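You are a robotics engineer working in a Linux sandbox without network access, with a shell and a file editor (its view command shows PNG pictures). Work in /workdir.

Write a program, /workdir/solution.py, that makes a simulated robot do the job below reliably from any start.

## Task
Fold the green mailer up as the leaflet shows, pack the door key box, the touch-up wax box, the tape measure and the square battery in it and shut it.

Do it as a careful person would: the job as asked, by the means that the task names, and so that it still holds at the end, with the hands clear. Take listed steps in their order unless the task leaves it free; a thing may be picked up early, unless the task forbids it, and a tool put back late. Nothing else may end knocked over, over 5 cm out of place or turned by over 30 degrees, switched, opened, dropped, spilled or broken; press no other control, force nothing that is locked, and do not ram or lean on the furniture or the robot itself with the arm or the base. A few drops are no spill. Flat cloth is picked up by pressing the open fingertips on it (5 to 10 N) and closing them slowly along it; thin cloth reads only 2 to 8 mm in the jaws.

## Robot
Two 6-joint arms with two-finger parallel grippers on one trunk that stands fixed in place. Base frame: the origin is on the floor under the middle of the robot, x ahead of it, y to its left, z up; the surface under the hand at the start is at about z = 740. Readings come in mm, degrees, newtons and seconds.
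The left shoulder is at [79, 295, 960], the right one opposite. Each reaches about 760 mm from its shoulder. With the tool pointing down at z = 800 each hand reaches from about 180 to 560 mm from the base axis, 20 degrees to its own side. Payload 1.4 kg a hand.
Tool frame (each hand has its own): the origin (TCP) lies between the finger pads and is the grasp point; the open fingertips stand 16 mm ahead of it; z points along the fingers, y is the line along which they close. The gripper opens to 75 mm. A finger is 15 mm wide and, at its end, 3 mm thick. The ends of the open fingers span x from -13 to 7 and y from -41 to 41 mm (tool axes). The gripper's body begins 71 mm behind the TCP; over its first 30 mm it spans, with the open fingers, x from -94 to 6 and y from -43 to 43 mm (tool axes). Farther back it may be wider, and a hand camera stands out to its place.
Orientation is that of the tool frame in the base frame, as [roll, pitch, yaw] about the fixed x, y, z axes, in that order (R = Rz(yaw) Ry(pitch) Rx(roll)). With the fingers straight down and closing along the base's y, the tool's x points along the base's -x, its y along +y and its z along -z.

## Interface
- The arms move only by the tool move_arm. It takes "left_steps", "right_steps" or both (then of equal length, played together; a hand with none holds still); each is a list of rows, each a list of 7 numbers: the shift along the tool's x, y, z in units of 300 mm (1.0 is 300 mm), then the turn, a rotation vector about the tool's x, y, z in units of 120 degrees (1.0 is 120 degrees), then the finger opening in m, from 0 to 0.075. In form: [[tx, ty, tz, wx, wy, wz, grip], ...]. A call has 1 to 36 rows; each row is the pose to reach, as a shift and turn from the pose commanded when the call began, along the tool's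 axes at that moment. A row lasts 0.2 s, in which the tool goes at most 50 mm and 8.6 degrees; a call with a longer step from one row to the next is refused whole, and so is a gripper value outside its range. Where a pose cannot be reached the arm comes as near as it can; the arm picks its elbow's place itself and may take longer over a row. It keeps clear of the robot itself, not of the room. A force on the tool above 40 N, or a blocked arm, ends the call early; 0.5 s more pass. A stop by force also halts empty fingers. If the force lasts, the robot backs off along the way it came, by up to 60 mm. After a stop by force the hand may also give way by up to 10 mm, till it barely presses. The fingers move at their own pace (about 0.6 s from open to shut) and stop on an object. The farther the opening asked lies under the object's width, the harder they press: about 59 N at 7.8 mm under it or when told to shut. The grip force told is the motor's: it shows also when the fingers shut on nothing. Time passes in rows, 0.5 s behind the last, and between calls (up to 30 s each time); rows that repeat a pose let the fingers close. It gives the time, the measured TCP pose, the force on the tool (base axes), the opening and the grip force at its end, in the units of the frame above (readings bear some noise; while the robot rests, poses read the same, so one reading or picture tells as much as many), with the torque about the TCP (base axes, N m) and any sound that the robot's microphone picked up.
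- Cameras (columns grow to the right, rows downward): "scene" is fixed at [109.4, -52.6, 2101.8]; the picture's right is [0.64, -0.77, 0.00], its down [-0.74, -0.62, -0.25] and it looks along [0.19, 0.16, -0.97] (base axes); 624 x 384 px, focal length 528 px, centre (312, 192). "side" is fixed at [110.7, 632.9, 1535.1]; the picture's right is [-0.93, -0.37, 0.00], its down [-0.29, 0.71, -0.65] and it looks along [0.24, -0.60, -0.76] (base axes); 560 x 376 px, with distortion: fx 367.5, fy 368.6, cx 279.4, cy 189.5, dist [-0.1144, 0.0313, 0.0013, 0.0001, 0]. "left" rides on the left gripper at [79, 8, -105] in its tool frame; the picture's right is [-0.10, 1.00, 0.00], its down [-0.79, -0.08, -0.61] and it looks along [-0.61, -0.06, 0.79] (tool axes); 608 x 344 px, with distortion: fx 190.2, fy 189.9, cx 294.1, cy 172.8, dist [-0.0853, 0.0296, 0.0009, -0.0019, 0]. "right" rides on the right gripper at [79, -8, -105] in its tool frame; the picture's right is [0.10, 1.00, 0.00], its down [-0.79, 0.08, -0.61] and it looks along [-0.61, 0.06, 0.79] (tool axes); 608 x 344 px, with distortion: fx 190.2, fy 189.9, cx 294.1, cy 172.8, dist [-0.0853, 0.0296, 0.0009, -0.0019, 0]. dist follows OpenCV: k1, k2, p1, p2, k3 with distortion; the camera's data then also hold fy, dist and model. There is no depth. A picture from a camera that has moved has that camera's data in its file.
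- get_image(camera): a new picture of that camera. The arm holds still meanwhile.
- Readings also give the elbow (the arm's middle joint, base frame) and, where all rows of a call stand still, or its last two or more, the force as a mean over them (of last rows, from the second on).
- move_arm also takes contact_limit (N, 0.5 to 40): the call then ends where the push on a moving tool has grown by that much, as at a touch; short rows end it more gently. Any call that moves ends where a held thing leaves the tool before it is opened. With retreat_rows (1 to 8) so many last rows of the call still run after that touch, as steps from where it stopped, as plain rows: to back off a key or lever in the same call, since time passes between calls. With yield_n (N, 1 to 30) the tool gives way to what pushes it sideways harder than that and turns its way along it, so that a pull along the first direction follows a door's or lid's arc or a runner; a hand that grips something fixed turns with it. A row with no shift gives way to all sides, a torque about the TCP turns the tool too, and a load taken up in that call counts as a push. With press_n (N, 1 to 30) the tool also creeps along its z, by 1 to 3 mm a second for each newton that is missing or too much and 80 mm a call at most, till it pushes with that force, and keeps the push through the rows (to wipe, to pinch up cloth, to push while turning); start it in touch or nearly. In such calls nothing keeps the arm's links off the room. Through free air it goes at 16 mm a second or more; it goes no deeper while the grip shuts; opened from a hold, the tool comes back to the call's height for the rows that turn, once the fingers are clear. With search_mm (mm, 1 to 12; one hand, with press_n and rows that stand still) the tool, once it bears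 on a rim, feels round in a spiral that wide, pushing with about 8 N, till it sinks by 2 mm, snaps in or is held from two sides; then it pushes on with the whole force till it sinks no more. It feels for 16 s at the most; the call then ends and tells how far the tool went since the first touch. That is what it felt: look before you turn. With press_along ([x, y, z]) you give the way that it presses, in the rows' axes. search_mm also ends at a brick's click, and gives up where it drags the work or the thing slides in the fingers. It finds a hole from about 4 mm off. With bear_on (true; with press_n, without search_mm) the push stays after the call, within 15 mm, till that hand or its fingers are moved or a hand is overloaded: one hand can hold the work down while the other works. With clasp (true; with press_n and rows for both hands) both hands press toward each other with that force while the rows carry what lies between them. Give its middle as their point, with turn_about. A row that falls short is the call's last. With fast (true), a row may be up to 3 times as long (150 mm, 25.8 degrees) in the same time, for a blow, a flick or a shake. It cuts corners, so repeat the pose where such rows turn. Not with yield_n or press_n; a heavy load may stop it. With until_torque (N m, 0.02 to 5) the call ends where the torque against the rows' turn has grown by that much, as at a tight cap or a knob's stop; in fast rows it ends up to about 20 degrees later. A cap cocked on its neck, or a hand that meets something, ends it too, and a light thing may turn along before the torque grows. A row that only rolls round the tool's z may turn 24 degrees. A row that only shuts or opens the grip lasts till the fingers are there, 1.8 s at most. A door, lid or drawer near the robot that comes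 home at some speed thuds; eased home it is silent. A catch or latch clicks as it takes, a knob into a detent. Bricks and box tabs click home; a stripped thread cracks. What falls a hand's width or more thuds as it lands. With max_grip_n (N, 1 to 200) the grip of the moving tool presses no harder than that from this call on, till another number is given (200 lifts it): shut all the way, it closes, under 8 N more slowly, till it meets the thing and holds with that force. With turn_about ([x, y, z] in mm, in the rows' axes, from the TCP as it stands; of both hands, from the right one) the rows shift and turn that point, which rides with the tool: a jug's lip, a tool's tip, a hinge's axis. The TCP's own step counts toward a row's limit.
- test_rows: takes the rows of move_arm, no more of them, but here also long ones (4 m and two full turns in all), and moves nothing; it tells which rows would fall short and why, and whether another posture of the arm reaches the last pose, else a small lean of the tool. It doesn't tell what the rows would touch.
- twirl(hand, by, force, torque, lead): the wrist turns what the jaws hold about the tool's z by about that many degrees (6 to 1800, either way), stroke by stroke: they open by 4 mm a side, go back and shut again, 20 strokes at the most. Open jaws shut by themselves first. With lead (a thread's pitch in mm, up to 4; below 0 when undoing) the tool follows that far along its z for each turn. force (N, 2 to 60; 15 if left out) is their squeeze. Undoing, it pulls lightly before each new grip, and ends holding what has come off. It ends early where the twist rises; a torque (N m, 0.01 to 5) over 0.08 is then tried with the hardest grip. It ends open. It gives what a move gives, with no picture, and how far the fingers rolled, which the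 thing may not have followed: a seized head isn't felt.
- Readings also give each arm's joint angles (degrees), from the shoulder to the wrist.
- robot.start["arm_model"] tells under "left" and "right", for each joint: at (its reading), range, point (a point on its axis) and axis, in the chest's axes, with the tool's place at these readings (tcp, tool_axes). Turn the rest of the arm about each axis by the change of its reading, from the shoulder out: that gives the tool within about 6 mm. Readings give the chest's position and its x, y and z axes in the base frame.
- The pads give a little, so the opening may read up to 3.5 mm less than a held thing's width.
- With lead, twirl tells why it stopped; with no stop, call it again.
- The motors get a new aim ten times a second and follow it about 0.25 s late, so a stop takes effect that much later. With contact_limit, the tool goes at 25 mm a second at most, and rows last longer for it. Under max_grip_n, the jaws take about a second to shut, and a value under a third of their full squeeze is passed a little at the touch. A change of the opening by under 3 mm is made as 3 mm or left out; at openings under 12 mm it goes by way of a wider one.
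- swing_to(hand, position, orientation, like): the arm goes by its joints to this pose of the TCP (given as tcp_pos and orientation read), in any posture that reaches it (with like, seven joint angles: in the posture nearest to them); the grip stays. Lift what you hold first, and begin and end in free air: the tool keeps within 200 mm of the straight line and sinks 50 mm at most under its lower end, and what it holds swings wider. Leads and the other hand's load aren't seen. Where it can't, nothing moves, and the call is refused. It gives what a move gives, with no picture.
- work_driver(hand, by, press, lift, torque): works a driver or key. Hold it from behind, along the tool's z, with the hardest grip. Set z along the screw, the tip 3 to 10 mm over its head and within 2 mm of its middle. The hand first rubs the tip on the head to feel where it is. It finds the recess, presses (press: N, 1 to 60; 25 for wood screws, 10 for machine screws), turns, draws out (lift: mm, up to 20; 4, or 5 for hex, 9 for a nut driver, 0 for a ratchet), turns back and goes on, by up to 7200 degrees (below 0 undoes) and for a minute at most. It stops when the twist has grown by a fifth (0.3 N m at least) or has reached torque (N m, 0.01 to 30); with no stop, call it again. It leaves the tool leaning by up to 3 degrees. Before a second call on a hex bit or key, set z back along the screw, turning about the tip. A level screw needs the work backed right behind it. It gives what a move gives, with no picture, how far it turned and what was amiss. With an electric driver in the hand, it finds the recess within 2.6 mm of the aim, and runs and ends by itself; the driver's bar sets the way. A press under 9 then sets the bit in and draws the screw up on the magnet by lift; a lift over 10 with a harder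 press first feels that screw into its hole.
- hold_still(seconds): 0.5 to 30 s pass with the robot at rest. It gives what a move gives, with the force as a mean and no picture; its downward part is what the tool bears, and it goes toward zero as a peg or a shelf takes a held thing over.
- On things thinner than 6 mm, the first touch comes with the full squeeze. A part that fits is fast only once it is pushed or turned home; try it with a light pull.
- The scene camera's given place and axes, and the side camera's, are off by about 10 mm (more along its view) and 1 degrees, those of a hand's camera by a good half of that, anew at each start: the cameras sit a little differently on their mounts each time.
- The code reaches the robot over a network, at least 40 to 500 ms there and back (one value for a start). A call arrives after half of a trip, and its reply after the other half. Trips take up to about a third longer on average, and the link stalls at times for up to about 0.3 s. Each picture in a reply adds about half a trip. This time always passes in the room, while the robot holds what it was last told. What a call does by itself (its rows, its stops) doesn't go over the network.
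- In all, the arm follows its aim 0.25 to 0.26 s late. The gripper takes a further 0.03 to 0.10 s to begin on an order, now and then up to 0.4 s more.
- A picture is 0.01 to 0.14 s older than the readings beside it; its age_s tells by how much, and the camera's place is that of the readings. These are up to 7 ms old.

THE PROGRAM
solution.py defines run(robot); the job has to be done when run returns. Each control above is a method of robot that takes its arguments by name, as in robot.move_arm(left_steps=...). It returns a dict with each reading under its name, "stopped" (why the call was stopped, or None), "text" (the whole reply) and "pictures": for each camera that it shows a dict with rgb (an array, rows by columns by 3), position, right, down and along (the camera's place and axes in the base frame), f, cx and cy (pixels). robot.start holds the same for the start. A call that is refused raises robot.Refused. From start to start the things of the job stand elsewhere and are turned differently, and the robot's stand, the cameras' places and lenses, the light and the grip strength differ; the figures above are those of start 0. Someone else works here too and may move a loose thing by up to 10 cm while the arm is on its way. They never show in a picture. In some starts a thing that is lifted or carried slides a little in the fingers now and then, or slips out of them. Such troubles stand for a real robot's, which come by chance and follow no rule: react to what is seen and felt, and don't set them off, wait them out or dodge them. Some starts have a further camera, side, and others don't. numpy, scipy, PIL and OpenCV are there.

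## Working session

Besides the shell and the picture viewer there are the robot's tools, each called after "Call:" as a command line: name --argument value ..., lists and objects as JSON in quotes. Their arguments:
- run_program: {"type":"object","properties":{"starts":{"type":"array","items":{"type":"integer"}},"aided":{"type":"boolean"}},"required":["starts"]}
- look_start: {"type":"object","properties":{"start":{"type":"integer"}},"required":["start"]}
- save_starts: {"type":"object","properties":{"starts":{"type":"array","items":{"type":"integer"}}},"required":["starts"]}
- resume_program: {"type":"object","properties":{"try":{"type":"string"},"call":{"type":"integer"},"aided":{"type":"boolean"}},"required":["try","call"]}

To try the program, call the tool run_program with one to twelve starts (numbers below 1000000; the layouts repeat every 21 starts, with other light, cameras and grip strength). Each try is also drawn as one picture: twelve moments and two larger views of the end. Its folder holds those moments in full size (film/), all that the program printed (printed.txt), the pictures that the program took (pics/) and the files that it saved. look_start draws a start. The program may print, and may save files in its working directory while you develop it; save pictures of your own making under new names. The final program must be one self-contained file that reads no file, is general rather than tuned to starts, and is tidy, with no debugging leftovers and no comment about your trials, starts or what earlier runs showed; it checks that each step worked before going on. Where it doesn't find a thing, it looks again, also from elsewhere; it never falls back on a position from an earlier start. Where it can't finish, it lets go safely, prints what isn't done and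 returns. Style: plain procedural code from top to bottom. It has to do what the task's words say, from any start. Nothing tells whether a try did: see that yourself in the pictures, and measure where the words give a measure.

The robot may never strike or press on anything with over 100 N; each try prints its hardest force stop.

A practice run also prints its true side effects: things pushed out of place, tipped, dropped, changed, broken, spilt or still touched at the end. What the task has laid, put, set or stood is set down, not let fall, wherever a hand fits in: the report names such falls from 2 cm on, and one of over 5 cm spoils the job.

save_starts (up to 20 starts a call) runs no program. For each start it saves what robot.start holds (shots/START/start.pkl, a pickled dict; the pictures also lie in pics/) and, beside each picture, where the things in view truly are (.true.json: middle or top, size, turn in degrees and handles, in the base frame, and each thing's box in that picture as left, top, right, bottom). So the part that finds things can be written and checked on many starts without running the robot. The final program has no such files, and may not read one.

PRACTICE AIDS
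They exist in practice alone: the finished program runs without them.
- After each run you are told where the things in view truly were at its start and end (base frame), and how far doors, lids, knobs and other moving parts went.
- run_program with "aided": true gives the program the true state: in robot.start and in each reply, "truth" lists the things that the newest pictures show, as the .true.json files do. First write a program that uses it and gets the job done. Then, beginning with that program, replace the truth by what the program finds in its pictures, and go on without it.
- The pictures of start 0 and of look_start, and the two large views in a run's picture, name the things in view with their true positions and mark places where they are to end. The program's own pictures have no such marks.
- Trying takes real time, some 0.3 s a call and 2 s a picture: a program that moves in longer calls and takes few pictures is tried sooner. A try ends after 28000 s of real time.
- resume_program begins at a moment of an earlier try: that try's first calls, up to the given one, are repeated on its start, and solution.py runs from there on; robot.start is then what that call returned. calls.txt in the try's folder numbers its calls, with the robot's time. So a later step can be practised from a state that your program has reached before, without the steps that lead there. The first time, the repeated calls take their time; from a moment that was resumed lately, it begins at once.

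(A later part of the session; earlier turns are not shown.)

View /workdir/tmp/m.png

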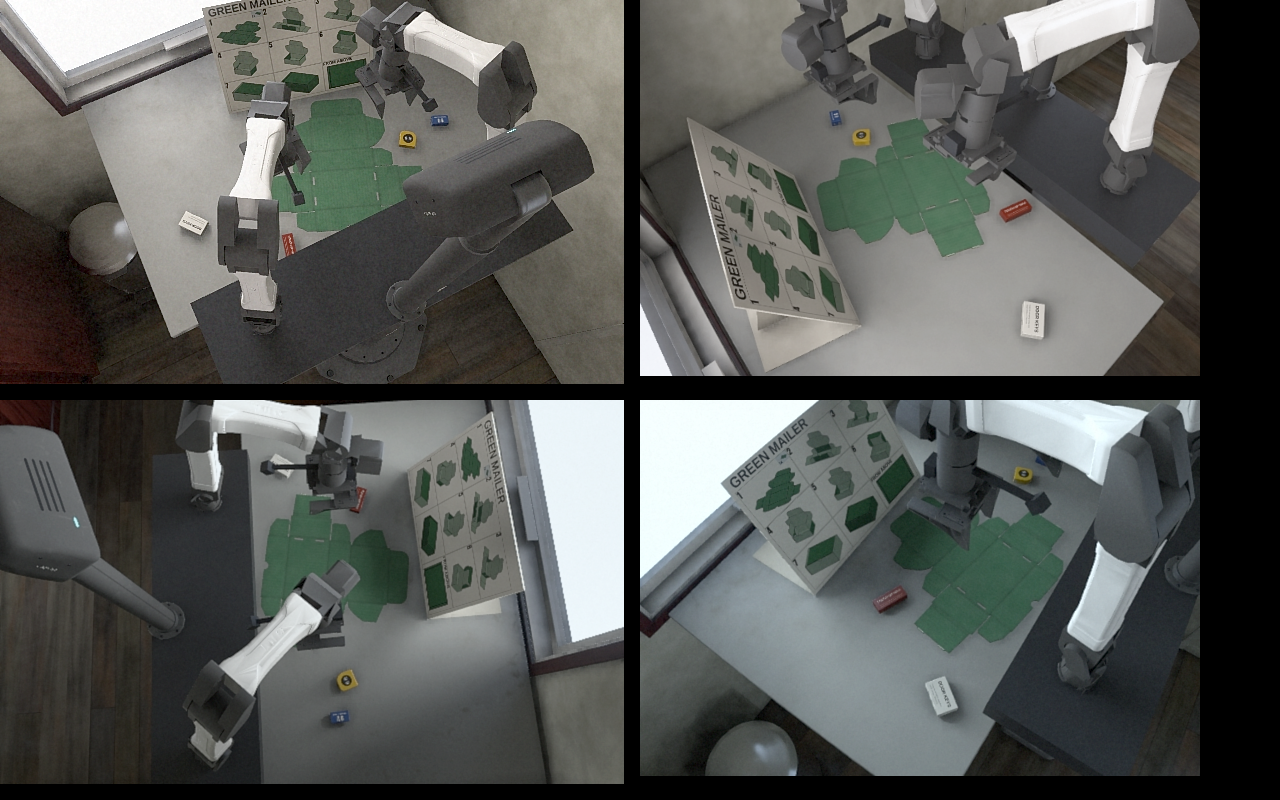

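```bash
cd /workdir; ls; ls dev; wc -l dev/*.py
```

```text
__pycache__
dev
pics
runs
shots
solution.py
start0
tmp
act.py
base.py
cam.py
clear.py
dbg.py
e10.py
e11.py
e12.py
e2.py
e3.py
e4.py
e5.py
e6.py
e7.py
e8.py
e9.py
fit0.py
loc.py
mk.py
mk.sh
model.py
mont.py
pre.py
view.py
vis.py
  368 dev/act.py
  149 dev/base.py
   26 dev/cam.py
   20 dev/clear.py
  102 dev/dbg.py
   21 dev/e10.py
   16 dev/e11.py
   25 dev/e12.py
   36 dev/e2.py
   14 dev/e3.py
   29 dev/e4.py
   27 dev/e5.py
   13 dev/e6.py
   37 dev/e7.py
   29 dev/e8.py
   13 dev/e9.py
   42 dev/fit0.py
    8 dev/loc.py
    9 dev/mk.py
   59 dev/model.py
   13 dev/mont.py
    1 dev/pre.py
   58 dev/view.py
  229 dev/vis.py
 1344 total
```

```bash
cd /workdir; cat dev/base.py dev/cam.py dev/model.py
```

```text
import numpy as np
import cv2
from scipy.spatial.transform import Rotation as Rot

HANDS = ('left', 'right')
X, Y, Z = np.eye(3)
LOWEST, HIGHEST = np.array([-148, -88, 2, -88, 2, -118]), np.array([173, 118, 175, 88, 178, 118])
S = {}


def rot(axis, degrees):
    axis = np.asarray(axis, float)
    return Rot.from_rotvec(axis / np.linalg.norm(axis) * np.radians(degrees)).as_matrix()


def sin(degrees):
    return np.sin(np.radians(degrees))


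def cos(degrees):
    return np.cos(np.radians(degrees))


def unit(v):
    v = np.asarray(v, float)
    return v / np.linalg.norm(v)


def frame(R, p):
    T = np.eye(4)
    T[:3, :3], T[:3, 3] = R, p
    return T


def inv(T):
    return frame(T[:3, :3].T, -T[:3, :3].T @ T[:3, 3])


def apply(T, points):
    return np.asarray(points, float) @ T[:3, :3].T + T[:3, 3]


def turn_of(R):
    return Rot.from_matrix(R[:3, :3]).as_rotvec(degrees=True)


def aim(z, x):
    z = unit(z)
    x = unit(np.asarray(x, float) - z * np.dot(x, z))
    return np.column_stack([x, np.cross(z, x), z])


def joints_for(hand, T):
    side = 1 if hand == 'left' else -1
    R = T[:3, :3]
    w = T[:3, 3] - 166.3 * R[:, 2] - 44.0 * R[:, 0] - [60, 300 * side, 960]
    az = np.arctan2(w[1], w[0])
    c, s = np.cos(az), np.sin(az)
    L = np.array([[c, s, 0], [-s, c, 0], [0, 0, 1]]) @ R
    swing = np.arcsin(np.clip(L[1, 2], -1, 1))
    pitch = np.arctan2(-L[2, 2], L[0, 2])
    roll = np.arctan2(L[1, 0], L[1, 1])
    r = np.hypot(w[0], w[1]) - 20 - 74 * np.cos(pitch)
    h = w[2] + 74 * np.sin(pitch)
    d = np.hypot(r, h)
    bend = np.arccos(np.clip((d * d - 264.0 ** 2 - 252.2 ** 2) / (2 * 264.0 * 252.2), -1, 1))
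    upper = np.arctan2(r, h) - np.arctan2(252.2 * np.sin(bend), 264.0 + 252.2 * np.cos(bend))
    q = np.degrees([-side * az, upper, bend, pitch - upper - bend, side * swing, -side * roll])
    q += [0, 0, 13.76, 76.24, 90, 0]
    margin = min(np.min(q - LOWEST), np.min(HIGHEST - q), (508 - d) / 2)
    return q, margin


def reading(hand):
    r = S['reply']
    return frame(Rot.from_euler('xyz', r[hand + '_orientation'], degrees=True).as_matrix(), r[hand + '_tcp_pos'])


def begin(robot):
    S['robot'], S['reply'] = robot, robot.start
    S['cmd'] = {h: reading(h) for h in HANDS}
    S['grip'] = {h: min(75.0, robot.start[h + '_gripper_width']) for h in HANDS}


def blend(A, B, s):
    w = Rot.from_matrix(A[:3, :3].T @ B[:3, :3]).as_rotvec()
    return frame(A[:3, :3] @ Rot.from_rotvec(w * s).as_matrix(), A[:3, 3] + s * (B[:3, 3] - A[:3, 3]))


def in_rows(last, paths, grips, step, turn):
    """Cut the hands' paths into short rows. A grip is one opening, or one for each pose."""
    rows, openings = {h: [] for h in paths}, {h: [] for h in paths}
    for k in range(max(map(len, paths.values()))):
        goal = {h: path[min(k, len(path) - 1)] for h, path in paths.items()}
        n = max(max(np.linalg.norm(goal[h][:3, 3] - last[h][:3, 3]) / step,
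                    np.linalg.norm(turn_of(inv(last[h]) @ goal[h])) / turn) for h in paths)
        n = max(1, int(np.ceil(n)))
        for h in paths:
            grip = np.ravel((grips or {}).get(h, S['grip'][h]))
            rows[h] += [blend(last[h], goal[h], (i + 1) / n) for i in range(n)]
            openings[h] += list(np.linspace(*grip[np.clip([k - 1, k], 0, len(grip) - 1)], n + 1)[1:])
        last = goal
    return rows, openings


def play(paths, grips=None, step=40.0, turn=8.0, rest=0, **options):
    """Move the hands through lists of commanded poses, both in step with each other."""
    hands = list(paths)
    rows, openings = in_rows(S['cmd'], paths, grips, step, turn)
    for h in hands:
        rows[h] += rows[h][-1:] * rest
        openings[h] += openings[h][-1:] * rest
    for first in range(0, len(rows[hands[0]]), 36):
        steps = {}
        for h in hands:
            moves = [inv(S['cmd'][h]) @ T for T in rows[h][first:first + 36]]
            steps[h + '_steps'] = [[*map(float, M[:3, 3] / 300), *map(float, turn_of(M) / 120), float(w) / 1000]
                                   for M, w in zip(moves, openings[h][first:])]
            S['grip'][h] = openings[h][first:first + 36][-1]
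        S['reply'] = S['robot'].move_arm(**steps, **options)
        if S['reply']['stopped']:
            S['cmd'] = {h: reading(h) for h in HANDS}
            break
        for h in hands:
            S['cmd'][h] = rows[h][first:first + 36][-1]
    return S['reply']['stopped']


def go(hand, *poses, grip=None, **options):
    return play({hand: list(poses) or [S['cmd'][hand]]}, {} if grip is None else {hand: grip}, **options)


def look(camera):
    reply = S['robot'].get_image(camera=camera)
    S['seen'] = reply
    return reply['pictures'][camera]


def pose_for(hand, q):
    side = 1 if hand == 'left' else -1
    A = rot(Z, -side * q[0])
    upper, fore, wrist = rot(Y, q[1]), rot(Y, q[1] + q[2] - 90), rot(Y, q[1] + q[2] + q[3] - 90)
    R = A @ wrist @ rot(Z, side * (q[4] - 90)) @ rot(X, -side * q[5]) @ np.array([[0, 0, 1], [0, 1, 0], [-1, 0, 0]])
    w = A @ (20 * X + upper @ [0, 0, 264.0] + fore @ [245.0, 0, 60.0] + wrist @ [74.0, 0, 0]) + [60, 300 * side, 960]
    return frame(R, w + 166.3 * R[:, 2] + 44.0 * R[:, 0])


def joint_reading(hand):
    return np.delete(S['reply'][hand + '_joint angles'], 2).astype(float)


def camera_frame(pic):
    along = unit(pic['along'])
    return frame(aim(along, pic['right']), pic['position'])


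def project(pic, C, points):
    """Pixels and depths of points for a camera standing at the frame C."""
    q = (np.asarray(points, float) - C[:3, 3]) @ C[:3, :3]
    depth = q[..., 2]
    x, y = q[..., 0] / np.maximum(depth, 1.0), q[..., 1] / np.maximum(depth, 1.0)
    k1, k2, p1, p2, k3 = pic['dist'] if pic.get('dist') is not None else (0, 0, 0, 0, 0)
    r2 = np.minimum(x * x + y * y, 4.0)
    k = 1 + r2 * (k1 + r2 * (k2 + r2 * k3))
    xd = x * k + 2 * p1 * x * y + p2 * (r2 + 2 * x * x)
    yd = y * k + p1 * (r2 + 2 * y * y) + 2 * p2 * x * y
    return np.stack([pic['f'] * xd + pic['cx'] - 0.5, pic.get('fy', pic['f']) * yd + pic['cy'] - 0.5], -1), depth


def sample(image, pixels):
    shape = pixels.shape[:-1]
    flat = np.clip(pixels.reshape(-1, 2), -5, 5000).astype(np.float32)
    pad = np.resize(flat, (-(-len(flat) // 512) * 512, 2)).reshape(-1, 512, 2)
    out = cv2.remap(image, pad, None, cv2.INTER_LINEAR, borderMode=cv2.BORDER_REPLICATE)
    return out.reshape(-1, *image.shape[2:])[:len(flat)].reshape(*shape, *image.shape[2:])


CARD = 2.9
TABLE = 740.0


def mirrored(points):
    return [(-u, v) for u, v in points[::-1]]


def flipped(points):
    return [(u, -v) for u, v in points[::-1]]


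EAR = [(85, 57), (130, 57), (133, 60.5), (133, 95), (109, 108), (85, 110.5)]
WING = [(77, 113), (85, 115), (94, 119.5), (106, 130), (117, 144), (125, 159), (125, 192), (77, 209)]
TUCK = [(71.5, 216.5), (71.5, 250), (70, 257), (66, 263), (60, 267), (53, 268)]
FRONT = [(0, -100.5), (5.5, -102), (9.5, -106), (11, -111.5), (85, -111.5), (85, -54)]
BACK = [(85, 54), (85, 111.7)]
BASE = [(88.3, -54), (88.3, 54)]
LID = [(77, 111.7), (77, 216.5)]
PANELS = {'base': (None, None, None, BASE + mirrored(BASE)),
          'front': ('base', (0, -54), -X, FRONT + mirrored(FRONT)[:-1]),
          'back': ('base', (0, 54), X, BACK + mirrored(BACK)),
          'lid': ('back', (0, 111.7), X, LID + mirrored(LID)),
          'tuck': ('lid', (0, 216.5), X, TUCK + mirrored(TUCK))}
for name, parent, hinge, shape in (('front ear', 'front', 85, flipped(EAR)), ('back ear', 'back', 85, EAR), ('wing', 'lid', 77, WING),
                                   ('outer', 'base', 88.3, [(88.3, -54.3), (146.3, -54.3), (146.3, 54.3), (88.3, 54.3)]),
                                   ('top', 'outer', 146.3, [(146.3, -51), (153.2, -51), (153.2, 51), (146.3, 51)]),
                                   ('inner', 'top', 153.2, [(153.2, -50.5), (207.5, -47.5), (207.5, 47.5), (153.2, 50.5)])):
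    for side, word in ((1, 'right '), (-1, 'left ')):
        PANELS[word + name] = (parent if parent in PANELS else word + parent, (side * hinge, 0), -side * Y,
                               shape if side > 0 else mirrored(shape))


def panel_frames(folds):
    """Where each panel's flat coordinates come to lie in the box frame at these fold angles."""
    frames = {'base': np.eye(4)}
    for name, (parent, hinge, axis, _) in PANELS.items():
        if parent:
            R, pivot = rot(axis, folds.get(name, 0.0)), np.array([*hinge, CARD / 2])
            frames[name] = frames[parent] @ frame(R, pivot - R @ pivot)
    return frames


def edge_samples(spacing=4.0):
    """Points along the cut edges of the flat blank: panel, place and outward normal."""
    names, points, normals = [], [], []
    shapes = [np.array(p[3], np.float32) for p in PANELS.values()]
    for name, shape in zip(PANELS, shapes):
        for a, b in zip(shape, np.roll(shape, -1, 0)):
            length = np.linalg.norm(b - a)
            normal = np.array([b[1] - a[1], a[0] - b[0]]) / length
            count = max(1, round(length / spacing))
            for s in (np.arange(count) + 0.5) / count:
                p = a + s * (b - a)
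                if all(cv2.pointPolygonTest(other, tuple(map(float, p + normal)), False) < 0 for other in shapes):
                    names.append(name), points.append([*p, 0]), normals.append([*normal, 0])
    return np.array(names), np.array(points), np.array(normals)
```

```bash
cd /workdir; cat dev/vis.py
```

```text
FINGER = np.array([(-47.1, 1.9, -35.2), (-16.1, -0.2, -0.7), (-3.3, -0.4, 12.8), (5.1, -0.4, 13.4), (8.4, 1.4, 14.5),
                   (7.9, 6.9, -13.9), (8.3, 21.7, -50.3), (11.3, 21.2, -61.0)])


def nudged(T, x):
    return frame(Rot.from_rotvec(x[3:6], degrees=True).as_matrix() @ T[:3, :3], T[:3, 3] + x[:3])


def solve(residuals, x, sigma, scale, rounds=4, centre=None):
    """Robust Gauss-Newton fit with a Gaussian prior. Gives the estimate and its covariance."""
    centre = np.zeros(len(x)) if centre is None else centre
    prior = 1 / np.asarray(sigma, float) ** 2
    for _ in range(rounds):
        r = residuals(x)
        J = np.array([(residuals(x + 0.01 * e) - r) / 0.01 for e in np.eye(len(x))]).T
        w = 1 / (scale ** 2 + r ** 2)
        cover = np.linalg.inv(J.T @ (J * w[:, None]) + np.diag(prior))
        x = x - cover @ (J.T @ (w * r) + prior * (x - centre))
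    return x, cover


def normals_in_picture(pixels, ahead):
    t = ahead - pixels
    return np.stack([t[:, 1], -t[:, 0]], 1) / (np.linalg.norm(t, axis=1)[:, None] + 1e-9)


def best_step(score, offsets, reach):
    k = np.clip(np.argmax(score * (1 - 0.3 * (offsets / reach) ** 2), 1), 1, len(offsets) - 2)
    i = np.arange(len(k))
    a, b, c = score[i, k - 1], score[i, k], score[i, k + 1]
    return offsets[k] + 0.5 * np.clip(0.5 * (a - c) / np.minimum(a - 2 * b + c, -1e-6), -1, 1), b


def fit_mount(hand, pics):
    """Find how the hand's camera sits, from the outlines of the open fingers in its pictures."""
    given = inv(pics[0]['tool']) @ camera_frame(pics[0])
    points, ahead = [], []
    for a, b, n in zip(FINGER, FINGER[1:], (8, 6, 1, 1, 7, 9, 5)):
        for side in (1, -1):
            for s in (np.arange(n) + 0.5) / n * 0.8 + 0.1:
                points.append((a + s * (b - a) + [0, 37.5, 0]) * [1, side, 1])
                ahead.append(points[-1] + side * unit(b - a) * [1, side, 1])
    rgb = cv2.GaussianBlur(np.mean([p['rgb'] for p in pics], 0).astype(np.float32), (0, 0), 0.7)
    light = rgb[..., 1] + 1.5 * np.maximum(0, rgb[..., 1] - (rgb[..., 0] + rgb[..., 2]) / 2)

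    def outline(x):
        pixels = project(pics[0], nudged(given, x), points)[0]
        return pixels, normals_in_picture(pixels, project(pics[0], nudged(given, x), ahead)[0])

    def contrast(x):
        pixels, n = outline(x)
        outside, inside = sample(light, pixels + 3 * n), sample(light, pixels - 3 * n)
        return np.minimum((outside - inside) / (outside + inside + 10), 0.25).mean()

    x = max((np.array([a, b, c, 0, 0, 0.0]) for a in range(-15, 16, 3) for b in range(-9, 10, 3) for c in range(-18, 19, 3)), key=contrast)
    for reach in (5, 3, 2, 2):
        pixels, n = outline(x)
        offsets = np.arange(-reach - 1, reach + 1.01, 0.5)
        profile = sample(light, pixels[:, None] + offsets[None, :, None] * n[:, None])
        shift, _ = best_step(profile[:, 4:] - profile[:, :-4], offsets[2:-2], 10 * reach)
        found = pixels + shift[:, None] * n
        x, _ = solve(lambda x: ((project(pics[0], nudged(given, x), points)[0] - found) * n).sum(1), x, [10] * 3 + [0.6] * 3, max(0.4, reach / 5))
    S['mount'][hand] = nudged(given, x)
    return np.median(np.abs(shift))


def own_fingers(pic):
    """Mask of what the gripper hides in its own camera's picture."""
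    mask = np.zeros(pic['rgb'].shape[:2], np.float32)
    if pic['name'] in HANDS:
        finger = np.vstack([FINGER, [(11, 22, -68), (-40, 22, -68), (-80, 0, -50)]]) + [0, pic['width'] / 2, 0]
        body = [(12, -45, -60), (12, 45, -60), (5, 52, -90), (-20, 52, -140), (-20, -52, -140), (5, -52, -90)]
        for shape in (finger, finger * [1, -1, 1], body):
            cv2.fillPoly(mask, [np.round(project(pic, S['mount'][pic['name']], shape)[0]).astype(np.int32)], 1)
    return cv2.dilate(mask, np.ones((9, 9)))


def green_share(pic):
    """How much of each pixel is green card, from 0 to 1."""
    rgb = pic['rgb'].astype(np.float32)
    g = (rgb[..., 1] - (rgb[..., 0] + rgb[..., 2]) / 2) / (rgb.sum(-1) + 15)
    smooth = cv2.blur(g, (5, 5))
    low = np.percentile(smooth, 25)
    card = smooth[smooth > low + 0.06]
    high = np.percentile(card, 50) if len(card) > 200 else low + 0.14
    return np.clip((g - low) / (high - low), 0, 1).astype(np.float32)


EDGE_PANEL, EDGE_POINT, EDGE_NORMAL = edge_samples()


def fit_flat(pic, C, sigma, reaches=(25, 16, 10, 6, 4, 3, 3), skip=()):
    """Refine the camera's frame C, given in the box frame, on the outline of the flat blank."""
    keep = ~((np.abs(np.abs(EDGE_POINT[:, 1]) - 55.5) < 3) & (np.abs(EDGE_POINT[:, 0]) < 136)) & ~np.isin(EDGE_PANEL, skip)
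    P, N = EDGE_POINT[keep].copy(), EDGE_NORMAL[keep]
    P[:, 2] = np.where(((C[:3, 3] - P) * N).sum(1) > 0, 0, CARD)
    green, hidden = green_share(pic), own_fingers(pic)
    size = np.array(green.shape[::-1])
    x = np.zeros(6)
    for reach in reaches:
        pixels, depth = project(pic, nudged(C, x), P)
        n = normals_in_picture(pixels, project(pic, nudged(C, x), P + np.cross(N, Z))[0])
        n *= np.sign(((project(pic, nudged(C, x), P + N)[0] - pixels) * n).sum(1))[:, None]
        offsets = np.arange(-reach - 3, reach + 3.01, 0.5)
        run = np.cumsum(sample(green, pixels[:, None] + offsets[None, :, None] * n[:, None]), 1)
        shift, strength = best_step((2 * run[:, 6:-6] - run[:, :-12] - run[:, 12:]) / 6, offsets[6:-6] + 0.25, reach)
        found = pixels + shift[:, None] * n
        ok = (strength > 0.4) & (depth > 20) & (found > 4).all(1) & (found < size - 5).all(1) & (sample(hidden, found) < 0.01)
        miss = lambda x: ((project(pic, nudged(C, x), P[ok])[0] - found[ok]) * n[ok]).sum(1)
        x, cover = solve(miss, x, sigma, max(0.7, reach / 4))
    return nudged(C, x), cover, int((np.abs(miss(x)) < 1.0).sum())


def gravity_share(q):
    upper, fore = np.sin(np.radians([q[1], q[1] + q[2] - 13.76]))
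    return upper + 0.57 * fore - 1.3, fore - 0.85


def joint_error(q, e):
    shoulder, elbow = gravity_share(q)
    return e[:6] + np.array([0, e[9] * shoulder, e[10] * elbow, 0, 0, 0])


def true_pose(hand, q, e=None):
    e = S['error'][hand] if e is None else e
    T = pose_for(hand, q + joint_error(q, e))
    T[:3, 3] += e[6:9]
    return T @ nudged(np.eye(4), e[11:17])


def joints_to_read(hand, T):
    e = S['error'][hand]
    T = T @ inv(nudged(np.eye(4), e[11:17]))
    T[:3, 3] -= e[6:9]
    q = joints_for(hand, T)[0]
    return q - joint_error(q - e[:6], e)


def where(hand):
    return true_pose(hand, joints_for(hand, reading(hand))[0])


def photo(camera):
    pic = dict(look(camera), name=camera)
    if camera in HANDS:
        pic.update(tool=reading(camera), width=S['reply'][camera + '_gripper_width'], q=joints_for(camera, reading(camera))[0])
    return pic


ERROR_SIGMA = np.array([1.0, 2, 2.5, 3, 2, 1.5, 4, 4, 4, 1.0, 1.5, 0.7, 0.5, 0.7, 0.3, 0.3, 0.3])


def box_frame(x):
    return frame(rot(Z, x[2]), [x[0], x[1], TABLE])


def fit_arms():
    """Fit the joint errors of both arms and the blank's places to all sightings so far."""
    count = len(ERROR_SIGMA)

    def residuals(x):
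        out = []
        for hand, q, place, C, weight in S['sightings']:
            e = x[count * HANDS.index(hand):][:count]
            D = inv(box_frame(x[2 * count + 3 * place:])) @ true_pose(hand, q, e) @ S['mount'][hand]
            out.append(weight @ np.r_[D[:3, 3] - C[:3, 3], turn_of(D @ inv(C))])
        return np.concatenate(out)

    x = np.r_[S['error']['left'], S['error']['right'], np.ravel(S['places'])]
    centre = np.r_[np.zeros(2 * count), np.ravel(S['places'])]
    x, _ = solve(residuals, x, np.r_[ERROR_SIGMA, ERROR_SIGMA, [100] * 3 * len(S['places'])], 1.5, 5, centre)
    S['error'] = {'left': x[:count], 'right': x[count:2 * count]}
    S['places'] = list(x[2 * count:].reshape(-1, 3))
    S['box'] = box_frame(S['places'][-1])
    return residuals(x)


def sight_blank(pic, **options):
    hand = pic['name']
    guess = inv(S['box']) @ true_pose(hand, pic['q']) @ S['mount'][hand]
    C, cover, hits = fit_flat(pic, guess, [30] * 3 + [8] * 3, **options)
    if hits >= 60:
        lever = np.eye(6)
        lever[:3, 3:] = -np.radians(np.cross(np.eye(3), C[:3, 3] - (C @ inv(S['mount'][hand]))[:3, 3])).T * -1
        noise = lever @ np.diag([0.8] * 3 + [0.2] * 3) ** 2 @ lever.T
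        S['sightings'].append((hand, pic['q'], len(S['places']) - 1, C, np.linalg.inv(np.linalg.cholesky(4 * cover + noise))))
    return hits


def drive(paths, grips=None, step=25.0, turn=5.0, rest=0, **options):
    """Take the true hands through lists of poses, making up for joint errors and joint friction."""
    rows, openings = in_rows(S['goal'], paths, grips, step, turn)
    for h, poses in rows.items():
        joints = joints_for(h, reading(h))[0]
        lead = joints_for(h, S['cmd'][h])[0] - joints
        for i, T in enumerate(poses):
            q = joints_to_read(h, T)
            friction = np.array([0.3, np.clip(1.15 + 0.9 * gravity_share(q)[0], 0.8, 1.4), 0.65, 0.68, 0.7, 0.76])
            moving = np.abs(q - joints) > 0.08
            lead = np.where(moving, friction * np.sign(q - joints), np.clip(lead, -friction, friction))
            joints = np.where(moving, q, joints)
            poses[i] = pose_for(h, np.clip(joints + lead, LOWEST + 1, HIGHEST - 1))
    stopped = play(rows, openings, step=48.0, turn=8.4, rest=rest, **options)
    S['goal'].update({h: where(h) for h in HANDS} if stopped else {h: path[-1] for h, path in paths.items()})
    return stopped


def move(hand, *poses, grip=None, **options):
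    return drive({hand: list(poses) or [S['goal'][hand]]}, {} if grip is None else {hand: grip}, **options)


def by_joints(hand, *poses):
    """A path from the hand's present goal through these poses, straight in the joints."""
    stops = [joints_for(hand, T)[0] for T in (S['goal'][hand], *poses)]
    return [pose_for(hand, q) for a, b in zip(stops, stops[1:]) for q in np.linspace(a, b, 2 + int(np.abs(b - a).max() / 4.5))[1:]]


def travel(hand, *poses, grip=None):
    path = by_joints(hand, *poses)
    return move(hand, *path, grip=grip, step=42, turn=7.5)


def start_up(robot):
    begin(robot)
    S['error'] = {h: np.zeros(len(ERROR_SIGMA)) for h in HANDS}
    S['goal'] = {h: reading(h) for h in HANDS}
    S['mount'], S['sightings'] = {}, []
```

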